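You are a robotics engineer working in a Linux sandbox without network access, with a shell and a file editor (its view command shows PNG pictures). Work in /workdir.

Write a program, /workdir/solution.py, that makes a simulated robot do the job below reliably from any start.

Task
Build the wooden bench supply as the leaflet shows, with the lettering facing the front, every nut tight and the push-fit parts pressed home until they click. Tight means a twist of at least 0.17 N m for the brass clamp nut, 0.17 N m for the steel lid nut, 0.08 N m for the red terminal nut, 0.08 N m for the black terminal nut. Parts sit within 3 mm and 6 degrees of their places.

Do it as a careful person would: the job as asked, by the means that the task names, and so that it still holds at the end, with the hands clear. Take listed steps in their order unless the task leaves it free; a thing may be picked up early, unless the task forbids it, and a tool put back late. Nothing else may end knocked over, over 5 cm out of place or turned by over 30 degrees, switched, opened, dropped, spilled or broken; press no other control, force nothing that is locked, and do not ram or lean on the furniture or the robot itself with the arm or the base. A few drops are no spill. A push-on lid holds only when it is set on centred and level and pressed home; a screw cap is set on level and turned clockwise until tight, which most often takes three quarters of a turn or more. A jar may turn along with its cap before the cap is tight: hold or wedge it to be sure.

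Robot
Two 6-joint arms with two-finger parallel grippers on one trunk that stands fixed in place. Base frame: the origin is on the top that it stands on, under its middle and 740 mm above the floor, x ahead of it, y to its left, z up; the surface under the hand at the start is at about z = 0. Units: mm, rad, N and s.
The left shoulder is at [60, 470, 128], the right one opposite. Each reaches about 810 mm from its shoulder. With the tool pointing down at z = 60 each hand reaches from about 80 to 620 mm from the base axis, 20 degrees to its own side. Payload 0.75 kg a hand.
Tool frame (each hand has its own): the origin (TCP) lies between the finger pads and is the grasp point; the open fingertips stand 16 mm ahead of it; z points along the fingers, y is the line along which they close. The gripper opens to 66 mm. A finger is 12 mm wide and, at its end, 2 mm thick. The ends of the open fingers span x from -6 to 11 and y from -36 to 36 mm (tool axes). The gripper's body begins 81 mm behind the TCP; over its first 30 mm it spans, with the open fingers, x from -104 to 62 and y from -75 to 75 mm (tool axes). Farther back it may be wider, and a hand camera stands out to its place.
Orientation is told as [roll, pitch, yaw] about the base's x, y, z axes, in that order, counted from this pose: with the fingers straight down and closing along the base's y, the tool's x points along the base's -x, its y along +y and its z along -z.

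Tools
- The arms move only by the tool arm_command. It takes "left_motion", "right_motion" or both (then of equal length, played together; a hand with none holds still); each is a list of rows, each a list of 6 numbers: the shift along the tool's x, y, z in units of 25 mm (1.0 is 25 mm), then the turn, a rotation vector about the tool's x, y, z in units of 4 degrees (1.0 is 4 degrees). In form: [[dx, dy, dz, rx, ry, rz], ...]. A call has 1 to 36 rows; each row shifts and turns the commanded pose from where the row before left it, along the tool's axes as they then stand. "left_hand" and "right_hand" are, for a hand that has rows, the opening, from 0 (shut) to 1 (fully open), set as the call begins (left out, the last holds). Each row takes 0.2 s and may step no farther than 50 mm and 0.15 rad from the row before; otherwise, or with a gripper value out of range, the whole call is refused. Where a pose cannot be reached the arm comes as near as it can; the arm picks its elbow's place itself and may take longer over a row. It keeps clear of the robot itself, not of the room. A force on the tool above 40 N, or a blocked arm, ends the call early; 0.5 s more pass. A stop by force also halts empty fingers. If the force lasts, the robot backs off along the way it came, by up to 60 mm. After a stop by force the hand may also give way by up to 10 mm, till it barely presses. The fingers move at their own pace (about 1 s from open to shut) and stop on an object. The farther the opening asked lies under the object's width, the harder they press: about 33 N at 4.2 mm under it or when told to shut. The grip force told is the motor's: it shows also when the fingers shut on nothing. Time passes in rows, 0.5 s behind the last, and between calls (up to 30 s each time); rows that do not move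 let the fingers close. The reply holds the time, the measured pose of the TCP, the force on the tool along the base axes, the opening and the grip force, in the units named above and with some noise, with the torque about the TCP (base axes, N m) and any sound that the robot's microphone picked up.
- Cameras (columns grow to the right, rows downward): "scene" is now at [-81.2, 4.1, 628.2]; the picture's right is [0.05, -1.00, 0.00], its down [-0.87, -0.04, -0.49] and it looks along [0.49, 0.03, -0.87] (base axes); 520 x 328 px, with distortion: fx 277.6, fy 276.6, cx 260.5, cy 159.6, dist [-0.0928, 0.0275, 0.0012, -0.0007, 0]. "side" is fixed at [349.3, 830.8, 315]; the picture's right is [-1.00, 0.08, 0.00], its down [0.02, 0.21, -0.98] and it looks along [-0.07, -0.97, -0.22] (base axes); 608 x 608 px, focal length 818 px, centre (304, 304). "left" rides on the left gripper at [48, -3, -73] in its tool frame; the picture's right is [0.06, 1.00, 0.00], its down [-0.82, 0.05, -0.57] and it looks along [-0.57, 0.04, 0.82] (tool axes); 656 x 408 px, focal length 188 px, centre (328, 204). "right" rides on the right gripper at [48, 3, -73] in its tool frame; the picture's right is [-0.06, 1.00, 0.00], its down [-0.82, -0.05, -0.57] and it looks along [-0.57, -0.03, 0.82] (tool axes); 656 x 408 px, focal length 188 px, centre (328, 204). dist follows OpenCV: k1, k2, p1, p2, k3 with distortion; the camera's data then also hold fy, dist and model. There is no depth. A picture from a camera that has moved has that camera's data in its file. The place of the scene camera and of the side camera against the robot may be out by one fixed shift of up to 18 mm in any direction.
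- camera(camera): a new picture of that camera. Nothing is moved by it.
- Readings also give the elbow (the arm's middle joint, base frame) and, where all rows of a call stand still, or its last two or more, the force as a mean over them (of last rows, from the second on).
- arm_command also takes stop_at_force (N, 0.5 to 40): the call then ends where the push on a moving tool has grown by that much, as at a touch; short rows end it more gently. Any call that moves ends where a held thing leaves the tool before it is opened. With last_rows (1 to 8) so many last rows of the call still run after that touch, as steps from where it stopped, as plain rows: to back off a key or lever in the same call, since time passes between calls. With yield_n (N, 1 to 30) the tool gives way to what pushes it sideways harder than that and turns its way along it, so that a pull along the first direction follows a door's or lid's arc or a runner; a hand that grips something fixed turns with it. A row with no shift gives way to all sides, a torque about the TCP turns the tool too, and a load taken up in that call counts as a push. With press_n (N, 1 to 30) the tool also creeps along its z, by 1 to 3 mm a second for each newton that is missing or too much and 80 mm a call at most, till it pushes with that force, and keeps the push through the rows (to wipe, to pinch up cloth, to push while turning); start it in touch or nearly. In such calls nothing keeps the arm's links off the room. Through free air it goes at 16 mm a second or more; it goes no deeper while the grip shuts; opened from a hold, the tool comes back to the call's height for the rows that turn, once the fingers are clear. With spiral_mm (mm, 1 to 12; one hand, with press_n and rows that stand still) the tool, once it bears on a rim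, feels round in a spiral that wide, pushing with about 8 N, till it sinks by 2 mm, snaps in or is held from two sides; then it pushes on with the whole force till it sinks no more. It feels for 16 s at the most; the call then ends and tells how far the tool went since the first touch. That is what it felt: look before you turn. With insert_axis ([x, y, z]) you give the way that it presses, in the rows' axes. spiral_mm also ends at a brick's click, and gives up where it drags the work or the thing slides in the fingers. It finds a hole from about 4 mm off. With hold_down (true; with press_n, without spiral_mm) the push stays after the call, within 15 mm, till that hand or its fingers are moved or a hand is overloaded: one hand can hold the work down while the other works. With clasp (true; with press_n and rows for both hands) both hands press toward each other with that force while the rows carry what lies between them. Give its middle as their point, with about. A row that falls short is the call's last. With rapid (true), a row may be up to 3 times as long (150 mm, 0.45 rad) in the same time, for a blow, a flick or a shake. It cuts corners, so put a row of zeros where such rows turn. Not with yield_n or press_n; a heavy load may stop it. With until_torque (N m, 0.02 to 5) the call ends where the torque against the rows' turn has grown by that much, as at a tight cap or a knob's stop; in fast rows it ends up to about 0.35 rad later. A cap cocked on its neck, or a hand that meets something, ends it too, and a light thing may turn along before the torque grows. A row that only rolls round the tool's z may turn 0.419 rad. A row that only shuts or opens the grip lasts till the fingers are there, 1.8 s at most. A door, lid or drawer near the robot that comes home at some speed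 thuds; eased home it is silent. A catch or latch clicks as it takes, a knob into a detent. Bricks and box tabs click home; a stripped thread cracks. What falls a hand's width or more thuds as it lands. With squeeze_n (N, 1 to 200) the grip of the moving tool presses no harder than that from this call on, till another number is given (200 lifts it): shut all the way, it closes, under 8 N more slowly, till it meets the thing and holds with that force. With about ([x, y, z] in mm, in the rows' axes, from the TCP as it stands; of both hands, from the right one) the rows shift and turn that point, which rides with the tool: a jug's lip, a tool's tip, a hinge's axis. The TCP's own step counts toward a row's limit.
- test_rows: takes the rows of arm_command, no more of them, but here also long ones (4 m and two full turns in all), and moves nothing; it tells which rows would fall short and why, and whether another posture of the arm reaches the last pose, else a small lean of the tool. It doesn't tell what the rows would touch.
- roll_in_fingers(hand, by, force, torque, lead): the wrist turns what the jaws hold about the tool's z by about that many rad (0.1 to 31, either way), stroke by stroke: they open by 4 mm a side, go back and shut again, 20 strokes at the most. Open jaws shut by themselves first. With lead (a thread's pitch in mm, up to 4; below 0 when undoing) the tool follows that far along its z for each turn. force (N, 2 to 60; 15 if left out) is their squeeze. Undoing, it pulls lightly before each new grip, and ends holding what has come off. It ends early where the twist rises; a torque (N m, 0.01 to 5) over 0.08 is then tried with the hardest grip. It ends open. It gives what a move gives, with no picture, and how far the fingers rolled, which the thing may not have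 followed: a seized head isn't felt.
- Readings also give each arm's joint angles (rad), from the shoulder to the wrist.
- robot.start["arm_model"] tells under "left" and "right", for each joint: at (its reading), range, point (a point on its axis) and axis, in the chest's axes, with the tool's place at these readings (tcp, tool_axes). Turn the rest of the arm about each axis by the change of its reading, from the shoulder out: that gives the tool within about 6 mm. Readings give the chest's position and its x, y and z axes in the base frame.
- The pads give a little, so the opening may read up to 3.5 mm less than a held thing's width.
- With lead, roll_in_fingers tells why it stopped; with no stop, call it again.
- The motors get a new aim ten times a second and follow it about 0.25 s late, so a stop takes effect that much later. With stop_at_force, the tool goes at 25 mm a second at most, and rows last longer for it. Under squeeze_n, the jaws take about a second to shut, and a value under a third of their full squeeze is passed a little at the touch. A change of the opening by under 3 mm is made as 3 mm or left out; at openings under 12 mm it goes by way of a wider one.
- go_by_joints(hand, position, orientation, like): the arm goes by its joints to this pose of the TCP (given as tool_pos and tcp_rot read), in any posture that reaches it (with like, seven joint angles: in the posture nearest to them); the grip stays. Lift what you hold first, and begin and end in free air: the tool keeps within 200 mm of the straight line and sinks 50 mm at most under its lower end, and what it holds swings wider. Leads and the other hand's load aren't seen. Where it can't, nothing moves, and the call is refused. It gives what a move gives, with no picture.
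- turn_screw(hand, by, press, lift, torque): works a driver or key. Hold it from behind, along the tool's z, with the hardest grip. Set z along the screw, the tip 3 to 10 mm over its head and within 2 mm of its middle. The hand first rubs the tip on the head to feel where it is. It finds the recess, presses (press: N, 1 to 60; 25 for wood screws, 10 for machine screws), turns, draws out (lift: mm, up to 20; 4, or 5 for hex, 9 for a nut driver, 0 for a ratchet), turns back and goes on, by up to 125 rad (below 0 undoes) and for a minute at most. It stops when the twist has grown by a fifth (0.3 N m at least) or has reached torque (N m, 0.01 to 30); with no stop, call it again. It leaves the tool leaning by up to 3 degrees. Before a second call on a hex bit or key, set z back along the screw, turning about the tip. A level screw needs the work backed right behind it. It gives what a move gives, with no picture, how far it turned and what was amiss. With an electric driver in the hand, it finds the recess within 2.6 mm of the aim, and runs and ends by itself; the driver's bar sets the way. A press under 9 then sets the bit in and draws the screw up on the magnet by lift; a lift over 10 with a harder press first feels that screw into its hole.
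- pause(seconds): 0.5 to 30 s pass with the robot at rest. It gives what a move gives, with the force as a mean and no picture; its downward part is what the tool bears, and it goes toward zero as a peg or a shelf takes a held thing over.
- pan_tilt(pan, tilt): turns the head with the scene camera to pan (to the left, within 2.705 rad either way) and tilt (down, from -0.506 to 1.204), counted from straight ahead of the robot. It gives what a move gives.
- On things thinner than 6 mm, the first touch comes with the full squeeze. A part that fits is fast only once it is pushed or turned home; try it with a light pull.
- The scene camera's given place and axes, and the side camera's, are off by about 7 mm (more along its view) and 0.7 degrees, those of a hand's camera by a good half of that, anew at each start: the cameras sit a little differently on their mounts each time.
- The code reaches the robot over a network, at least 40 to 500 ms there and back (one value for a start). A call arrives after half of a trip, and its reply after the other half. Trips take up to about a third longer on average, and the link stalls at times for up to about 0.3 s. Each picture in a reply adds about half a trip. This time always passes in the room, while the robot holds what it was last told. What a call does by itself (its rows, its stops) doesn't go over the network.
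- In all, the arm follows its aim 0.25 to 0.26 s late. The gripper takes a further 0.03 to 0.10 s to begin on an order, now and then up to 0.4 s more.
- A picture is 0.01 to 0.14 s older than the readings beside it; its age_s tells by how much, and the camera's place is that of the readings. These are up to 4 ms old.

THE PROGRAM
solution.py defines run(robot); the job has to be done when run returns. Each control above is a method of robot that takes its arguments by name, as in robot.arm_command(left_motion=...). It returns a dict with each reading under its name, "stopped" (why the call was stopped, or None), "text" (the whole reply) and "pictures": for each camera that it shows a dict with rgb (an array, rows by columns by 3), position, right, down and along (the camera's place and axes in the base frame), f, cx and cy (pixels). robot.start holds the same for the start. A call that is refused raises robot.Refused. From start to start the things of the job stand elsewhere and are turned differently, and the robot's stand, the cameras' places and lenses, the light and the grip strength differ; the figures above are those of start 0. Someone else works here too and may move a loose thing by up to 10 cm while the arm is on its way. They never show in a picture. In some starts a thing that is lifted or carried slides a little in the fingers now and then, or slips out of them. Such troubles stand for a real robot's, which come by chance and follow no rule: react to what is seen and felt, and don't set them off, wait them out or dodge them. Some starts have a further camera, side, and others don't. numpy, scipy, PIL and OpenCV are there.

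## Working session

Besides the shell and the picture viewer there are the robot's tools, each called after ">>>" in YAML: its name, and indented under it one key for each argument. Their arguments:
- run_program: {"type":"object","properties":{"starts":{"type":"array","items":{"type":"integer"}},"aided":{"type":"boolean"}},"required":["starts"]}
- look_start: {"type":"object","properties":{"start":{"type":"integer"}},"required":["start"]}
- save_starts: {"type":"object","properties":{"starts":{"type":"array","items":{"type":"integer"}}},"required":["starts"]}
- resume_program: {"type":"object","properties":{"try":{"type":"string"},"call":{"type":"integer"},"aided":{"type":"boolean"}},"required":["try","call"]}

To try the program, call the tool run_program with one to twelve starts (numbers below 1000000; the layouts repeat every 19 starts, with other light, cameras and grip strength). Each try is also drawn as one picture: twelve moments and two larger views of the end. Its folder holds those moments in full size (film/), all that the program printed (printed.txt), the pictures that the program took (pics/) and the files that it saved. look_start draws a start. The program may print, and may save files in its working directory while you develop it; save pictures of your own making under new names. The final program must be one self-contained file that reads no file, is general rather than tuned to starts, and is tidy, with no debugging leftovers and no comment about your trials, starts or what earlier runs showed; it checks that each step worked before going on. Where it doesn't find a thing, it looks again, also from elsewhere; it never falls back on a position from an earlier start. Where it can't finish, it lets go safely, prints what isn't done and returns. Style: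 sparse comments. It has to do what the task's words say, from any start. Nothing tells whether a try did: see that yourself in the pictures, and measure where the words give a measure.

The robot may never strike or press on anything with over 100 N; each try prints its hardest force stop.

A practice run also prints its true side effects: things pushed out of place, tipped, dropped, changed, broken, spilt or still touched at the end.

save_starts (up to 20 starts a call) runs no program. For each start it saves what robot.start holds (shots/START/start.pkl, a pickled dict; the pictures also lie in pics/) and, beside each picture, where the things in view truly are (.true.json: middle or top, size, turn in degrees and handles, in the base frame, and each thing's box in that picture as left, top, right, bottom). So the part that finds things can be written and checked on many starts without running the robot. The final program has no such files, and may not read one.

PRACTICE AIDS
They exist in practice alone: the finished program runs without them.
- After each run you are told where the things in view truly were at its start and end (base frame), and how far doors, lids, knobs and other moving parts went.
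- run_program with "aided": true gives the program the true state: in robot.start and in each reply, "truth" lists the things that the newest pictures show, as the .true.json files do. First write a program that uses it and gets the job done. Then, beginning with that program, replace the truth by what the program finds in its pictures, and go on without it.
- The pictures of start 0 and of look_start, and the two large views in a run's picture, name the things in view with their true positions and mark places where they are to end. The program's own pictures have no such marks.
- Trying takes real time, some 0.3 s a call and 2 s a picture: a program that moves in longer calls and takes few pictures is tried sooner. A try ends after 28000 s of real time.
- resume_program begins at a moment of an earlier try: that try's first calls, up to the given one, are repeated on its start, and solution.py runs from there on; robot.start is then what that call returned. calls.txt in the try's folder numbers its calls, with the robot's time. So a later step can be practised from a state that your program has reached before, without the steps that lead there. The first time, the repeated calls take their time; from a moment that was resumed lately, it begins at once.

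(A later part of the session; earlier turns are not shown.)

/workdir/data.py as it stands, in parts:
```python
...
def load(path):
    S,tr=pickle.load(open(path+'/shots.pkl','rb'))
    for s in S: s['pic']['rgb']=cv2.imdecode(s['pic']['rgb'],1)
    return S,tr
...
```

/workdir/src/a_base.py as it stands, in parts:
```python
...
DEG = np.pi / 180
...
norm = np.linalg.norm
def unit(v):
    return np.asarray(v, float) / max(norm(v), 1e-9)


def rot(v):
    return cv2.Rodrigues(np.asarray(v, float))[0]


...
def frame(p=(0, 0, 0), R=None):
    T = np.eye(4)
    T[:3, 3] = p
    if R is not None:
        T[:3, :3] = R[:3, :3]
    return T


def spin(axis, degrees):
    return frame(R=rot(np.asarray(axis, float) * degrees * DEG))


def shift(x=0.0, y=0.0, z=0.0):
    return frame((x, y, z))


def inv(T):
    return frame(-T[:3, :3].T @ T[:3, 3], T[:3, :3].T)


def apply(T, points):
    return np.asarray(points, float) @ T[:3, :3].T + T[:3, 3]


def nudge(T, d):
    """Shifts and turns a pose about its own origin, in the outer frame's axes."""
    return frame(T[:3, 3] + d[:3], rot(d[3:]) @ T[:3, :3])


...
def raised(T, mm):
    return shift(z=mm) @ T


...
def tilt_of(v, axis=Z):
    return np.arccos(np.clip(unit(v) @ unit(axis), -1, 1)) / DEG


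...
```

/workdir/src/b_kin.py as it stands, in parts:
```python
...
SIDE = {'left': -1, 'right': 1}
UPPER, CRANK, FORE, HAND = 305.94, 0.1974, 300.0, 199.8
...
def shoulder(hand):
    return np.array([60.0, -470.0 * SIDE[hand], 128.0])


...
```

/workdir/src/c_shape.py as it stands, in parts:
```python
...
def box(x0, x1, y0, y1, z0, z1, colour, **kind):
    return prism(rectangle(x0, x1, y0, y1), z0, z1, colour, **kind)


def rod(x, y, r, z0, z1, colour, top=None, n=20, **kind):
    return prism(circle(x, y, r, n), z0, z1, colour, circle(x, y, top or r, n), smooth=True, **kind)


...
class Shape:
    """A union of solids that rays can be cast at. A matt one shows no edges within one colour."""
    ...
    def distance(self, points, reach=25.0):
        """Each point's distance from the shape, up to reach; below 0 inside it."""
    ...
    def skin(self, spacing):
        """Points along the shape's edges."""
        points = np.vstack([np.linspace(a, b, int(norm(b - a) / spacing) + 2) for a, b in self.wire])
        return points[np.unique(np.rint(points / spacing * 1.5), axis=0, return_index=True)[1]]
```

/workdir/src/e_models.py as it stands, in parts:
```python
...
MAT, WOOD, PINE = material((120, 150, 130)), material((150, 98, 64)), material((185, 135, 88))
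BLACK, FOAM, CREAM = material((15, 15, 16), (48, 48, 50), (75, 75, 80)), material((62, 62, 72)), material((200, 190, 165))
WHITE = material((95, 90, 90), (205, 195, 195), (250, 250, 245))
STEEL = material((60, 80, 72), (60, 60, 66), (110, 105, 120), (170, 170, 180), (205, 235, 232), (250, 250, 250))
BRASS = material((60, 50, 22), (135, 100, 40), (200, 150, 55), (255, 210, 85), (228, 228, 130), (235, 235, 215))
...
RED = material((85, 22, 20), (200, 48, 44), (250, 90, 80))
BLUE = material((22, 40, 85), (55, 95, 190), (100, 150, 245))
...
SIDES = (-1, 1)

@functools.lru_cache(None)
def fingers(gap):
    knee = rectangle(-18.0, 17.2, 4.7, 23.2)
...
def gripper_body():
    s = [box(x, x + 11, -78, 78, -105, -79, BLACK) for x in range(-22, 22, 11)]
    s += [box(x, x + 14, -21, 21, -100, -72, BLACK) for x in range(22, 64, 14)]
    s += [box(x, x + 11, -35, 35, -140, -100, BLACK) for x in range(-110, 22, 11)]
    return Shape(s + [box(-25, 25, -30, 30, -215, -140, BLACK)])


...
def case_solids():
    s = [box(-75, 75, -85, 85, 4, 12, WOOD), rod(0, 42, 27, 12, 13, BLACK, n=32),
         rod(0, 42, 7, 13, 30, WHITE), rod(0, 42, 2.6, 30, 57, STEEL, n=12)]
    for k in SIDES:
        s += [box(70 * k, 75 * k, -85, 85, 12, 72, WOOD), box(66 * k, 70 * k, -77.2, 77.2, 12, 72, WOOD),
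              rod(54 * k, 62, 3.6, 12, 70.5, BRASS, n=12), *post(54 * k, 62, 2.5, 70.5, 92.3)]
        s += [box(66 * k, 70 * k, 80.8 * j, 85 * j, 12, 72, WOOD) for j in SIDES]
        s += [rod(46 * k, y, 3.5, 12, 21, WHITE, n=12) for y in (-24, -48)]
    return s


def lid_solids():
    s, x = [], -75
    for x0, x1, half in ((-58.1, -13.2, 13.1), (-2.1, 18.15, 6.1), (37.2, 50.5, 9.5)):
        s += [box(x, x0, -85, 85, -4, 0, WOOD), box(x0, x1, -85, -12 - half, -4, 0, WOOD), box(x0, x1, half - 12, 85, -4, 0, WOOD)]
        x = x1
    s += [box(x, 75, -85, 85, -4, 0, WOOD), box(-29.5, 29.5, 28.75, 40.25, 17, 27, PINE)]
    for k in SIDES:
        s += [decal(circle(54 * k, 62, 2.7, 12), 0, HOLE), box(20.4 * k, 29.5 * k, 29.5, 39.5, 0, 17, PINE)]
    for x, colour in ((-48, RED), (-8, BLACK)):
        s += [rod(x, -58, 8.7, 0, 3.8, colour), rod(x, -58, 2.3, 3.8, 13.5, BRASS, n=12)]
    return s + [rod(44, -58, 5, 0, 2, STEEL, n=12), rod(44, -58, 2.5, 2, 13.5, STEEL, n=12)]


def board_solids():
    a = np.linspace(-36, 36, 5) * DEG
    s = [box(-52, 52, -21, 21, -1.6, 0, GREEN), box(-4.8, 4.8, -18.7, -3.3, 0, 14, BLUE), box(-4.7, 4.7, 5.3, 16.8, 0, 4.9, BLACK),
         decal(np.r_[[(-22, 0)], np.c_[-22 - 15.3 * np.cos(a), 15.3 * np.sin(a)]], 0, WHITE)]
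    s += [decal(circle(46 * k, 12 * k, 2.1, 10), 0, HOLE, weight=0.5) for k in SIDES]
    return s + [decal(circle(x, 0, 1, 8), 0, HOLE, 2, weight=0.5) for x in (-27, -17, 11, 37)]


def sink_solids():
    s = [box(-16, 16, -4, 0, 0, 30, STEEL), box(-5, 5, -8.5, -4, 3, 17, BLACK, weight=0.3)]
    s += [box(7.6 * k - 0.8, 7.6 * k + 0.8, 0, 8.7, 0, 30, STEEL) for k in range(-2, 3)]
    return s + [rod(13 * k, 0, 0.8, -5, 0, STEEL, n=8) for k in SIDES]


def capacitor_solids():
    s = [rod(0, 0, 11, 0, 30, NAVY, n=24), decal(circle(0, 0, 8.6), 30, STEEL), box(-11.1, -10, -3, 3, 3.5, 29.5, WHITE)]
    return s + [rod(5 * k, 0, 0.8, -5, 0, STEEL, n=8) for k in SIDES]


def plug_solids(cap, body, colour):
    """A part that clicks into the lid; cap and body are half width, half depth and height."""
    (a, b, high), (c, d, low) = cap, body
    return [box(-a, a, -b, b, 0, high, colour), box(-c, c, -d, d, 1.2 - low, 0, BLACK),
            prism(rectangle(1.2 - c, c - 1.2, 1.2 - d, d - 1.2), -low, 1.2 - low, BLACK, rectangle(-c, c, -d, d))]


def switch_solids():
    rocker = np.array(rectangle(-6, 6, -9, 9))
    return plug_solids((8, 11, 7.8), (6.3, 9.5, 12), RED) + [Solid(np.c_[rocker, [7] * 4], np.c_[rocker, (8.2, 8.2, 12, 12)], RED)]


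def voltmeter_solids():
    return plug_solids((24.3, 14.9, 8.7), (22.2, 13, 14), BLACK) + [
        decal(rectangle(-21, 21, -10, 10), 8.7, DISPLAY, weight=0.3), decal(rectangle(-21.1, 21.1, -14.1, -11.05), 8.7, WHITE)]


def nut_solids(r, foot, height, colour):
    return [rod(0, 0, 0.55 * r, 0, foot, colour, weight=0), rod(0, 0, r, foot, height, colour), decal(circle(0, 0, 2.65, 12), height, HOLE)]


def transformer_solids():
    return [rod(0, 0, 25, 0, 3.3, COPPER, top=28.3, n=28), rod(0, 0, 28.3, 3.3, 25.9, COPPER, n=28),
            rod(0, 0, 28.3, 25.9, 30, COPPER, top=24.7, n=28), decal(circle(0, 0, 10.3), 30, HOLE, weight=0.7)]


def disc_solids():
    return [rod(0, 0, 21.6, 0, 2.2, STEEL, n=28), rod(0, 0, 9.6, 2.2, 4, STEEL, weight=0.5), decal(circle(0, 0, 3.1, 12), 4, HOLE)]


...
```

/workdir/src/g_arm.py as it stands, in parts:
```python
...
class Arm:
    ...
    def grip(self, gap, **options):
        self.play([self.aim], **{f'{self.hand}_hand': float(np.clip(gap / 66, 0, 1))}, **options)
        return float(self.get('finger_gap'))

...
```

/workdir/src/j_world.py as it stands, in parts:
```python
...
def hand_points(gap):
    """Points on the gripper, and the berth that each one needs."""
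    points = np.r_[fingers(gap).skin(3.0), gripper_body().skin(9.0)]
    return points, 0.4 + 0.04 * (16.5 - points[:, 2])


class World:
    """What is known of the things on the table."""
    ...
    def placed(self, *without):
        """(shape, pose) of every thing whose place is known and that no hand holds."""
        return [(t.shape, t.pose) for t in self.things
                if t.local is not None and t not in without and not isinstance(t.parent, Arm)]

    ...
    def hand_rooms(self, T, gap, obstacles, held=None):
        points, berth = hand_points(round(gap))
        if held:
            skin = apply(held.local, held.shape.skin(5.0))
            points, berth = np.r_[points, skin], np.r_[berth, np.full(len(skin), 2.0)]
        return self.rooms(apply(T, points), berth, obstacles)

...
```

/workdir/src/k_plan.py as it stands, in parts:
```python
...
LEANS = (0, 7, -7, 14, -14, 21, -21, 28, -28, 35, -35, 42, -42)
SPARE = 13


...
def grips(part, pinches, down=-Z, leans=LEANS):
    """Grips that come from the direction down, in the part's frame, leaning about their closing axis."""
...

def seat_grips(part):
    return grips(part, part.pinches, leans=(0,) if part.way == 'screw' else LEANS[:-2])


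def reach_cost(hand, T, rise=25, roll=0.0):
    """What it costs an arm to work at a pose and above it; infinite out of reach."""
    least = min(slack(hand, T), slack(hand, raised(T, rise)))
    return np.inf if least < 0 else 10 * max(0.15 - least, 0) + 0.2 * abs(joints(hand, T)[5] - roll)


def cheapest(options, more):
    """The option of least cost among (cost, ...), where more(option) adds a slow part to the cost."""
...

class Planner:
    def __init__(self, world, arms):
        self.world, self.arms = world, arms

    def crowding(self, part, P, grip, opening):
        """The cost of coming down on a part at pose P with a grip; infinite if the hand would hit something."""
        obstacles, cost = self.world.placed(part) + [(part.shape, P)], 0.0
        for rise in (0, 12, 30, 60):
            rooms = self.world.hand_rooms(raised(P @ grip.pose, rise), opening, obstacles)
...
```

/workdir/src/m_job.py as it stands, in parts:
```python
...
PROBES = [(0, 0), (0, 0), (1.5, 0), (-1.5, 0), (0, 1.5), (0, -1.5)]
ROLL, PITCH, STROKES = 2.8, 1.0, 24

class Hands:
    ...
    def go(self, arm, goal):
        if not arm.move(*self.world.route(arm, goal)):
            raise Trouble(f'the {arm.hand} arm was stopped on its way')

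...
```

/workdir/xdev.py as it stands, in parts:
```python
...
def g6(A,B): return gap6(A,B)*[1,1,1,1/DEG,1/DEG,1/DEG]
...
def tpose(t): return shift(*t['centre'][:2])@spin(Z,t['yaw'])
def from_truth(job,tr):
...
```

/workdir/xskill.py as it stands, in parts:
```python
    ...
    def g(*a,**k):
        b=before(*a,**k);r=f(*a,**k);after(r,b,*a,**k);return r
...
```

View /workdir/v/a.png

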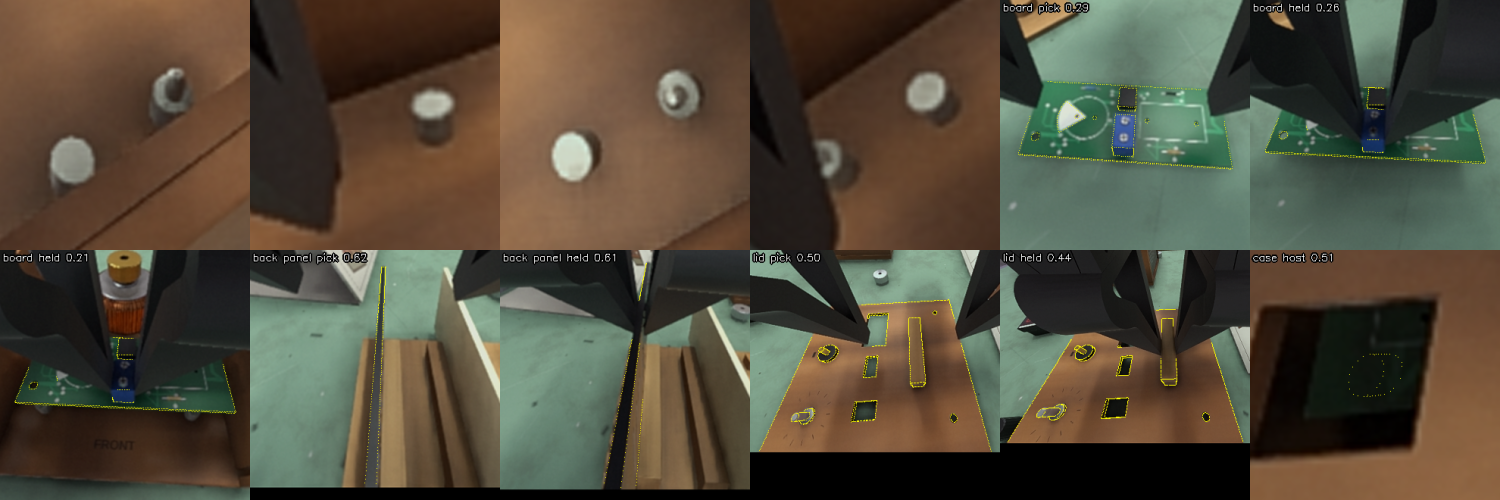

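```bash
cd /workdir && python3 - <<'E'
s=open('/workdir/src/e_models.py').read()
s=s.replace("        s += [rod(46 * k, y, 3.5, 12, 21, WHITE, n=12) for y in (-24, -48)]\n","        s += [rod(46 * k, y, 3.5, 12, 21, WHITE, n=12) for y in (-24, -48)] + [rod(46 * k, 12 * k - 36, 1.6, 21, 27, STEEL, n=8, weight=0)]\n")
open('/workdir/src/e_models.py','w').write(s)
E
cat > src/i_kit.py <<'E'
# ---------------------------------------------------------------- the parts and their places

ROUND = [rot(Z * a * DEG) @ Y for a in range(0, 180, 15)]
ANY_TURN = range(0, 360, 15)


class Thing:
    """A shape with a pose that rides on a parent: another thing, an arm, or none for the table."""

    def __init__(self, name, solids, pinches=(), rests=(np.eye(4),)):
        self.name, self.shape = name, Shape(solids, matt=name == 'transformer')
        self.pinches, self.rests, self.way = pinches, [self.grounded(T) for T in rests], 'set'
        self.parent, self.local, self.turns, self.done = None, None, (0,), False

    @property
    def pose(self):
        return self.local if self.parent is None else self.parent.pose @ self.local

    @pose.setter
    def pose(self, T):
        self.local = T if self.parent is None else inv(self.parent.pose) @ T

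    @property
    def middle(self):
        return apply(self.pose, self.shape.middle)

    @property
    def top(self):
        return apply(self.pose, self.shape.corners)[:, 2].max()

    def grounded(self, T):
        """The pose of like tilt in which the thing lies on the table, over the origin."""
        return shift(*-apply(T, self.shape.middle)[:2], -apply(T, self.shape.corners)[:, 2].min()) @ T

    def attach(self, parent, local=None):
        self.local = (self.pose if parent is None else inv(parent.pose) @ self.pose) if local is None else local
        self.parent = parent


class Part(Thing):
    """A part with its seat on a host.

    way: how it is fixed; entry: how far above the seat it first meets the host; lead: how much deeper it is surely in;
    turns: the turns that fit; drop: how far above the seat the fingers must let go.
    A pinch is (point, closing axes, width); the low ones leave the top free for the other hand.
    """

    def __init__(self, name, solids, host, seat, way, entry, lead, pinches, turns=(0,), low=(), torque=0.0, drop=0.0, **more):
        super().__init__(name, solids, pinches, **more)
        self.host, self.seat, self.way, self.entry, self.lead = host, shift(*seat), way, entry, lead
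        self.turns, self.turn, self.low, self.torque, self.drop = turns, 0, low, torque, drop


def round_part(name, solids, host, seat, way, entry, lead, height, **more):
    width = 2 * max(norm(s.low[:, :2], axis=1).mean() for s in solids) - 0.2
    return Part(name, solids, host, seat, way, entry, lead, [((0, 0, height), ROUND, width)], ANY_TURN, **more)


def kit():
    """The case and its parts, in the leaflet's order."""
    case = Thing('case', case_solids(), [((70.5 * k, y, 62), [X], 9) for y in (0, -30, 25) for k in SIDES])
    board = Part('board', board_solids(), case, (0, -36, 22.6), 'set', 6, 3, [((0, -11, 8), [X], 9.6), ((0, -11, 10), [Y], 15.4)])
    lid = Part('lid', lid_solids(), case, (0, 0, 76), 'set', 20, 5, [((x, 34.5, 22), [Y], 11.5) for x in (0, -10, 10)])
    edge = dict(pinches=[((x, 0, 50), [Y], 3) for x in (0, -20, 20)], low=[((x, 0, 48), [Y], 3) for x in (-45, 45)], rests=())
    upright = np.eye(4)
    parts = [
        round_part('transformer', transformer_solids(), case, (0, 42, 13), 'set', 44, 5, 20),
        round_part('disc', disc_solids(), case, (0, 42, 43), 'set', 14, 4, 3, drop=3.5),
        round_part('brass nut', nut_solids(11.65, 4.3, 16, BRASS), case, (0, 42, 47), 'screw', 10, 2.5, 10.5, torque=0.17),
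        board,
        Part('heat sink', sink_solids(), board, (24, 0, 0), 'push', 5, 1.5, [((0, 2, 23), [X], 32)],
             low=[((0, 1, 6), [X], 32)], rests=[spin(X, 103)]),
        Part('capacitor', capacitor_solids(), board, (-22, 0, 0), 'push', 5, 1.5, [((0, 0, 23), ROUND, 22)],
             low=[((0, 0, 6), ROUND, 22)], rests=[spin(X, 90)]),
        Part('back panel', [box(-69.5, 69.5, -1.5, 1.5, 0, 60, BLACK)], case, (0, 79, 12), 'set', 60, 5, turns=(0, 180), **edge),
        Part('front panel', [box(-69.5, 69.5, -1.5, 1.5, 0, 60, CREAM)], case, (0, -79, 12), 'set', 60, 5, **edge),
        lid,
        *(round_part('lid nut', nut_solids(10.68, 4, 15, STEEL), lid, (54 * k, 62, 0), 'screw', 16.3, 2.5, 10, torque=0.17)
          for k in SIDES),
        Part('voltmeter', voltmeter_solids(), lid, (-35.65, -12, 0), 'push', 14, 4, [((0, 0, 6), [Y], 29.8), ((0, 0, 6), [X], 48.6)]),
        Part('outlet', plug_solids((11.8, 8, 8), (9.9, 6, 12), BLUE), lid, (8, -12, 0), 'push', 12, 4,
             [((0, 0, 6), [Y], 16), ((0, 0, 6), [X], 23.6)], (0, 180), [((0, 0, -8), [X], 19.8)], rests=[spin(X, 79), upright]),
        Part('switch', switch_solids(), lid, (43.85, -12, 0), 'push', 12, 4, [((0, 0, 6), [X], 16), ((0, 0, 6), [Y], 22)],
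             low=[((0, 0, -8), [Y], 19)], rests=[spin(Y, -82), upright]),
        round_part('red nut', nut_solids(7.5, 0.1, 13, RED), lid, (-48, -58, 3.8), 'screw', 10, 2.5, 9, torque=0.08),
        round_part('black nut', nut_solids(7.5, 0.1, 13, BLACK), lid, (-8, -58, 3.8), 'screw', 10, 2.5, 9, torque=0.08),
        round_part('knob', [rod(0, 0, 10.85, 0, 17, WHITE)], lid, (44, -58, 2), 'push', 11.5, 2.5, 11)]
    return case, parts
E
python3 - <<'E'
s=open('/workdir/src/e_models.py').read()
s=s.replace("    s = [box(-75, 75, -85, 85, 4, 12, WOOD), rod(0, 42, 27,","    s = [box(-75, 75, -85, 85, 4, 12, WOOD), box(-60, 60, -70, 70, 0, 4, BLACK, weight=0), rod(0, 42, 27,")
s=s.replace("    return s + [rod(44, -58, 5, 0, 2,","    s += [box(-40, 40, -60, 60, -7, -4, BLACK, weight=0)][:0]\n    return s + [rod(44, -58, 5, 0, 2,") if False else s
s=s.replace("        s += [rod(x, -58, 8.7, 0, 3.8, colour), rod(x, -58, 2.3, 3.8, 13.5, BRASS, n=12)]","        s += [rod(x, -58, 8.7, 0, 3.8, colour), rod(x, -58, 2.3, -7, 13.5, BRASS, n=12)]")
open('/workdir/src/e_models.py','w').write(s)
s=open('/workdir/src/k_plan.py').read()
a=s.index("class Planner:")
s=s[:a]+'''def few(options, more, count):
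    """For each arm, the first few of some (cost, arm, ...) whose slow cost is finite, with that cost added."""
    found = []
    for option in sorted(options, key=lambda o: o[0]):
        if option[0] < np.inf and sum(f[1] is option[1] for f in found) < count:
            found += [(option[0] + cost, *option[1:]) for cost in [more(*option[1:])] if cost < np.inf]
    return found


def backed(T, mm):
    return T @ shift(z=-mm)


class Planner:
    def __init__(self, world, arms):
        self.world, self.arms = world, arms

    def crowding(self, part, P, grip, opening):
        """The cost of coming down on a part at pose P with a grip; infinite if the hand would hit something."""
        obstacles, cost = self.world.placed(part), 0.0
        for rise in (0, 12, 30, 60):
            T = raised(P @ grip.pose, rise)
            rooms = self.world.hand_rooms(T, opening, obstacles)
            if min(rooms.min(), self.world.hand_rooms(T, opening, [(part.shape, P)]).min()) < 0:
                return np.inf
            cost = max(cost, 0.06 * (np.maximum(6 - rooms, 0) ** 2).sum())
        return cost

    def pick_cost(self, part, grip, P=None):
        return self.crowding(part, part.pose if P is None else P, grip, grip.opening)

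    def seating(self, arm, part, grip):
        """The cost of seating a part held with a grip, and the best turn."""
        roll = -ROLL * SIDE[arm.hand] * (part.way == 'screw')
        seats = {turn: raised(part.host.pose @ part.seat @ spin(Z, turn), part.drop) for turn in part.turns}
        options = [(reach_cost(arm.hand, S @ grip.pose, part.entry + 12, roll), turn) for turn, S in seats.items()]
        return cheapest(options, lambda turn: self.crowding(part, seats[turn], grip, grip.width + 9))

    def direct(self, part):
        """The best (arm, grip) that takes a part from where it stands straight to its seat."""
        if tilt_of(part.pose[:3, 2]) > 30:
            return np.inf, None
        options = [(grip.cost + reach_cost(arm.hand, part.pose @ grip.pose), arm, grip) for arm in self.arms for grip in seat_grips(part)]

        def more(arm, grip):
            cost = self.seating(arm, part, grip)[0]
            return cost + self.pick_cost(part, grip) if cost < np.inf else cost
        return cheapest(options, more)

    def finals(self, part, count=4):
        """Some good (cost, arm, grip) for seating a part."""
        options = [(g.cost, arm, g) for arm in self.arms for g in seat_grips(part)]
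        if part.turns is ANY_TURN:
            options = [o for o in options if abs(o[2].pose[1, 1]) > 0.999]
        return few(options, lambda arm, grip: self.seating(arm, part, grip)[0], count)

    def picks(self, part, P, pinches, count=4):
        """Some good (cost, arm, grip) for lifting a part from pose P."""
        options = [(g.cost + reach_cost(arm.hand, P @ g.pose), arm, g) for arm in self.arms for g in grips(part, pinches, -P[2, :3])]
        return few(options, lambda arm, grip: self.pick_cost(part, grip, P), count)

    def meeting(self, part, giver, given, taken):
        """The cost of passing a part from one grip to another, and the part's pose for it."""
        least = np.inf
        for (a, gap_a), (b, gap_b) in itertools.permutations(((given, given.opening), (taken, taken.opening))):
            body = [(s, a.pose) for s in (fingers(round(a.width)), gripper_body())]
            for back, gap in ((0, b.width), (0, gap_b), (12, gap_b), (35, gap_b)):
                points, berth = hand_points(round(gap))
                points = apply(backed(b.pose, back), points)
                least = min(least, *((s.distance(apply(inv(T), points)) - 2 * berth + 0.8).min() for s, T in body))
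        if least < 0.5:
            return np.inf, None
        taker, = [arm for arm in self.arms if arm is not giver]
        across, down = unit(given.pose[:3, 2] - taken.pose[:3, 2]), unit(given.pose[:3, 2] + taken.pose[:3, 2])
        level = np.c_[Y * SIDE[giver.hand], -Z, -X * SIDE[giver.hand]] @ np.c_[across, down, np.cross(across, down)].T
        poses = [shift(x, 0, 215) @ spin(Z, a) @ spin(Y, b) @ frame(R=level) for x in (170, 240) for a in (0, -25, 25) for b in (0, -25, 25)]
        costs = [reach_cost(giver.hand, H @ given.pose) + reach_cost(taker.hand, H @ taken.pose) for H in poses]
        return min(costs) + 0.3 * max(5 - least, 0) ** 2, poses[np.argmin(costs)]

    def handover(self, part, P=None, finals=None):
        """The best (giver, its grip, the taker's grip, meeting pose) for a part that lies in pose P."""
        finals = finals or self.finals(part, 8)
        picks = self.picks(part, part.pose if P is None else P, part.low, 14)
        options = [(a + b, giver, given, taken) for a, giver, given in picks for b, taker, taken in finals if taker is not giver]
        cost, best = cheapest(options, lambda *option: self.meeting(part, *option)[0])
        return cost, best and (*best, self.meeting(part, *best)[1])

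    def spots(self, part):
        """Places on the table with room around a part."""
        grid = np.mgrid[90:430:20, -420:421:20, 10:11].reshape(3, -1).T.astype(float)
        room = np.min([shape.distance(apply(inv(T), grid), 150.0) for shape, T in self.world.placed(part)], 0) - part.shape.radius
        room = np.minimum(room, 45) - 0.2 * np.maximum(norm(grid[:, None] - [shoulder(h) for h in SIDE], axis=2).min(1) - 480, 0)
        found = []
        for k in np.argsort(-room + 0.03 * np.abs(grid[:, 1])):
            if room[k] > 14 and len(found) < 24 and all(norm(grid[k] - p) > 45 for _, p in found):
                found.append((0.08 * (45 - room[k]), grid[k]))
        return [(cost, shift(*p[:2])) for cost, p in found]

    def staging(self, part, aside=False):
        """The best (arm, grip, pose) for laying a part down where it can be taken for its seat, or just aside."""
        rest = min(part.rests, key=lambda R: tilt_of(R[2, :3], part.pose[2, :3]))
        if tilt_of(rest[:3, 2]) > 30:
            rest = part.grounded(part.pose)
        if aside:
            then = []
        elif tilt_of(rest[:3, 2]) < 30:
            then = self.finals(part)
        else:
            takers = {taker for _, taker, _ in self.finals(part, 1)}
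            then = [(g.cost, arm, g) for arm in self.arms if takers - {arm} for g in grips(part, part.low, -rest[2, :3], (0,))[:4]]
        picks, options = self.picks(part, part.pose, [*part.pinches, *part.low]), []
        for (cost, spot), yaw in itertools.product(self.spots(part), range(0, 360, 30)):
            Q = spot @ spin(Z, yaw) @ rest
            first, second = (min(((c + reach_cost(arm.hand, Q @ g.pose), arm, g) for c, arm, g in among), key=lambda o: o[0],
                                 default=(0 if aside and among is then else np.inf, None, None)) for among in (picks, then))
            options.append((cost + first[0] + second[0], *first[1:], Q, second[2]))
        cost, best = cheapest(options, lambda arm, grip, Q, after: sum(self.pick_cost(part, g, Q) for g in (grip, after) if g))
        return cost, best and best[:3]

    def strain(self, C):
        """How far the seats still to be reached lie beyond the arms' easy reach, with the case at pose C."""
        total = 0.0
        for part in self.world.parts:
            if part.way == 'screw' and not part.done:
                seat = C @ (np.eye(4) if part.host is self.world.case else part.host.seat) @ part.seat
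                wrist = seat[:3, 3] + Z * (HAND + part.entry + 35)
                total += max(min(norm(wrist - shoulder(hand)) for hand in SIDE) - 578, 0)
        return total

    def case_move(self):
        """(arm, grip, pose) for sliding the case within reach, or None if that gains nothing."""
        case = self.world.case
        if self.strain(case.pose) < 8:
            return None
        loose = [(t.shape, t.pose) for t in self.world.things if t.local is not None and t.parent is None and t is not case]
        rim = case.shape.skin(6.0)
        rim = np.r_[rim, rim[rim[:, 2] < 5] * (1, 1, 0) + Z * 8][(np.abs(np.r_[rim, rim[rim[:, 2] < 5]][:, :2]) > (74, 84)).any(1)]
        steps = [np.array([x, y, 0, 0, 0, a * DEG]) for x in range(-42, 15, 7) for y in range(-42, 43, 7) for a in (0, -8, 8, -16, 16)]
        options = [(self.strain(nudge(case.pose, d)) + 0.05 * norm(d[:3]) + 8 * abs(d[5]), d) for d in steps if norm(d[:3]) < 45]

        def room(T):
            return min(shape.distance(apply(inv(P) @ T, rim)).min() for shape, P in loose)

        needed = min(room(case.pose) - 0.5, 7)
        cost, best = cheapest(options, lambda d: 0 if all(room(nudge(case.pose, d * k)) > needed for k in (1, 0.66, 0.33)) else np.inf)
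        if cost > self.strain(case.pose) - 3:
            return None
        goal = nudge(case.pose, best[0])
        picks = [(c + reach_cost(arm.hand, goal @ g.pose), arm, g) for c, arm, g in self.picks(case, case.pose, case.pinches)]
        cost, best = cheapest(picks, lambda arm, grip: self.pick_cost(case, grip, goal))
        return best and (*best, goal)
'''
s=s.replace("SPARE = 13\n","SPARE, ROLL = 13, 2.8\n").replace("def seat_grips(part):","@functools.lru_cache(None)\ndef seat_grips(part):")
open('/workdir/src/k_plan.py','w').write(s)
s=open('/workdir/src/m_job.py').read().replace("ROLL, PITCH, STROKES = 2.8, 1.0, 24","PITCH, STROKES = 1.0, 24");open('/workdir/src/m_job.py','w').write(s)
E
cat > plan_all.py <<'E'
from data import *
import sys,types
exec(open('xdev.py').read())
class A:
    def __init__(s,h): s.hand=h
def world(st):
    W=World();tr={}
    for f in sorted(glob.glob(f'shots/{st}/pics/*.true.json')):
        for t in json.load(open(f))['things']: tr[(t['name'],tuple(t['centre']))]=t
    tr=list(tr.values());W.case.pose=tpose([t for t in tr if 'case' in t['name']][0]);from_truth(types.SimpleNamespace(world=W),tr);return W
if __name__=='__main__':
  for st in map(int,sys.argv[1:]):
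    W=world(st);P=Planner(W,[A(h) for h in SIDE]);out=[];t0=time.time()
    m=P.case_move();out.append('strain %.0f'%P.strain(W.case.pose))
    if m: out.append('-> %.0f %s'%(P.strain(m[2]),g6(W.case.pose,m[2])[[0,1,5]].round()));W.case.pose=m[2]
    for p in W.parts:
        if p.local is None: 
            if 'nut' not in p.name or 'lid' in p.name: out.append(p.name+':?')
        else:
            s=''
            for k in range(2):
                c,b=P.direct(p)
                if b: s+='%s%.0f'%(b[0].hand[0],c);break
                if p.low:
                    c,b=P.handover(p)
                    if b: s+='H%s%.0f'%(b[0].hand[0],c);break
                c,b=P.staging(p) if p.rests else (0,None)
                if not b: s+='FAIL';break
                s+='S%s%.0f'%(b[0].hand[0],c);p.pose=b[2]
            out.append(p.name[:4]+':'+s)
        p.attach(p.host,p.seat);p.done=True
    print(st,' '.join(out),'%.0fs'%(time.time()-t0),flush=True)
E
(python3 plan_all.py 0 1 2 3 4 5 6 7 8 9 > v/p1.txt 2>&1 &) ; timeout 550 python3 plan_all.py 10 11 12 13 14 15 16 17 18; sleep 20; cat v/p1.txt
```

```text
10 strain 8 tran:r1 disc:l3 bras:Sl1r0 boar:Sl4l0 heat:Hl3 capa:Hl1 back:l3 fron:l0 lid:r1 lid :Sl3r0 lid :r0 volt:r3 outl:Sr3Hr7 swit:Sr3Hl8 knob:r0 17s
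11 strain 0 tran:l1 disc:l2 bras:r1 boar:l2 heat:Hl2 capa:Hr0 back:l1 fron:l2 lid:r1 lid :l0 lid :r0 volt:r3 outl:Sr8Hr7 swit:Sr3Sr2 knob:r0 24s
12 strain 37 -> 0 [-28. -35.   0.] tran:l0 disc:l1 bras:l0 boar:l1 heat:Hl3 capa:Hl3 back:l2 fron:l0 lid:r2 lid :l0 lid :Sr4r0 volt:r4 outl:Sr3Hr5 swit:Sr3Hl5 knob:r0 19s
13 strain 0 tran:l0 disc:l8 bras:l0 boar:l1 heat:Hl2 capa:Hl1 back:l1 fron:l0 lid:r0 lid :l0 lid :r0 volt:r2 outl:Sl5Hl5 swit:Sr3Hr5 knob:r0 44s
14 strain 18 -> 0 [-28.   7.   0.] tran:r0 disc:l2 bras:Sl2r0 boar:l1 heat:Hr6 capa:Hl1 back:l2 fron:l0 lid:r1 lid :Sr1l0 lid :r0 volt:r2 outl:Sr3Hl5 swit:Sr6Hr10 knob:r0 18s
15 strain 9 -> 0 [  0. -14.   0.] tran:l0 disc:l1 bras:l0 boar:l1 heat:Hl3 capa:Hl2 back:l1 fron:l0 lid:r2 lid :l0 lid :r0 volt:r4 outl:Sl4Hl5 swit:Sr3Hr5 knob:r0 19s
16 strain 0 tran:l0 disc:l1 bras:l0 boar:l1 heat:Hr5 capa:Hl1 back:l2 fron:l0 lid:r0 lid :Sl2l0 lid :Sr5r0 volt:r2 outl:Sl3Hl5 swit:Sl5Hl5 knob:r0 21s
17 strain 22 -> 0 [-14. -21.   0.] tran:l0 disc:l1 bras:l0 boar:l1 heat:FAIL capa:Sl3Hl0 back:l1 fron:l0 lid:r1 lid :l0 lid :Sr4r0 volt:r3 outl:Sl7Hl5 swit:Sr3Hr7 knob:r0 20s
18 strain 36 -> 0 [-42. -14.   0.] tran:l0 disc:l2 bras:l0 boar:l1 heat:Hl2 capa:Hl1 back:l1 fron:l0 lid:r1 lid :l0 lid :Sl4r0 volt:r3 outl:Sr3Hr5 swit:Sr3Hl7 knob:r0 29s
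0 strain 0 tran:l0 disc:l1 bras:l1 boar:l2 heat:Hl3 capa:Hl0 back:l1 fron:l0 lid:r0 lid :l0 lid :r0 volt:r2 outl:FAIL swit:Sr3Hr6 knob:r0 17s
1 strain 0 tran:l0 disc:l8 bras:l2 boar:l1 heat:Hl3 capa:Hl1 back:l0 fron:l0 lid:r1 lid :l0 lid :l0 volt:l3 outl:Sr3Hr5 swit:Sl10Hl5 knob:r0 52s
2 strain 30 -> 0 [-28. -21.   0.] tran:r0 disc:l4 bras:Sl0r0 boar:l2 heat:Hl2 capa:Hl1 back:l4 fron:l2 lid:r0 lid :r0 lid :Sr3r0 volt:r2 outl:Sr3Hr8 swit:Sr3Hr14 knob:r1 19s
3 strain 35 -> 0 [-21. -21.  -8.] tran:l0 disc:l1 bras:l0 boar:l1 heat:Hl3 capa:Sl1Hl1 back:l1 fron:l0 lid:r2 lid :l0 lid :Sr3r0 volt:r4 outl:Sr3Hr5 swit:Sr3Hr5 knob:r0 19s
4 strain 23 -> 0 [-14. -21.   0.] tran:r0 disc:l4 bras:Sl0r0 boar:r1 heat:Hl2 capa:Hl1 back:l5 fron:l2 lid:r0 lid :Sl3r0 lid :r0 volt:r2 outl:Sr7Hr10 swit:Sr4Hl5 knob:r0 17s
5 strain 0 tran:l1 disc:l1 bras:l0 boar:l1 heat:Hl2 capa:Hr3 back:l2 fron:l0 lid:r0 lid :l0 lid :r0 volt:r2 outl:Sr3Hr5 swit:Sl4Hl5 knob:l1 22s
6 strain 35 -> 0 [-28. -28.   0.] tran:r0 disc:l5 bras:r0 boar:l3 heat:Hl3 capa:Hl1 back:l7 fron:l2 lid:r0 lid :r1 lid :Sr4r0 volt:r2 outl:Sr3Hl5 swit:Sr3Hr11 knob:r0 15s
7 strain 6 tran:r0 disc:l3 bras:r0 boar:l1 heat:Hl2 capa:Hl1 back:l3 fron:l1 lid:r0 lid :Sl1r0 lid :r0 volt:r2 outl:Sr4Hr8 swit:Sr3Hr10 knob:r2 16s
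8 strain 0 tran:r0 disc:l1 bras:r0 boar:l1 heat:Hl3 capa:Hl2 back:l1 fron:l2 lid:r1 lid :r0 lid :r0 volt:r2 outl:Sr4Hr6 swit:Sr3Hr5 knob:r0 17s
9 strain 0 tran:r0 disc:l2 bras:r0 boar:l1 heat:Hl2 capa:Hl1 back:l2 fron:l1 lid:r0 lid :r0 lid :r0 volt:r2 outl:Sr3Hr6 swit:Sr6Hr10 knob:r0 22s
```

```bash
cd /workdir; wc -l src/*.py *.py
```

```text
    80 src/a_base.py
    73 src/b_kin.py
   110 src/c_shape.py
   194 src/d_view.py
   135 src/e_models.py
    62 src/f_find.py
   202 src/g_arm.py
   114 src/h_calib.py
    88 src/i_kit.py
    66 src/j_world.py
   202 src/k_plan.py
   213 src/m_job.py
    25 an1.py
    32 an2.py
    18 an3.py
    28 ba0.py
     5 build.py
    60 cal.py
    14 cal0.py
    52 data.py
    52 dev.py
    30 e1.py
    31 e2.py
    32 e3.py
    15 e4.py
    17 e5.py
    20 fing0.py
    50 fing1.py
    85 fitall.py
    26 fitcase.py
    29 fitcase2.py
    14 geo.py
    11 mont.py
    32 plan_all.py
     7 plot.py
    14 rec.py
     9 show.py
  1548 solution.py
    10 t.py
    14 tools_truth.py
     8 up.py
    70 xdev.py
    35 xlib.py
    25 xskill.py
  3957 total
```

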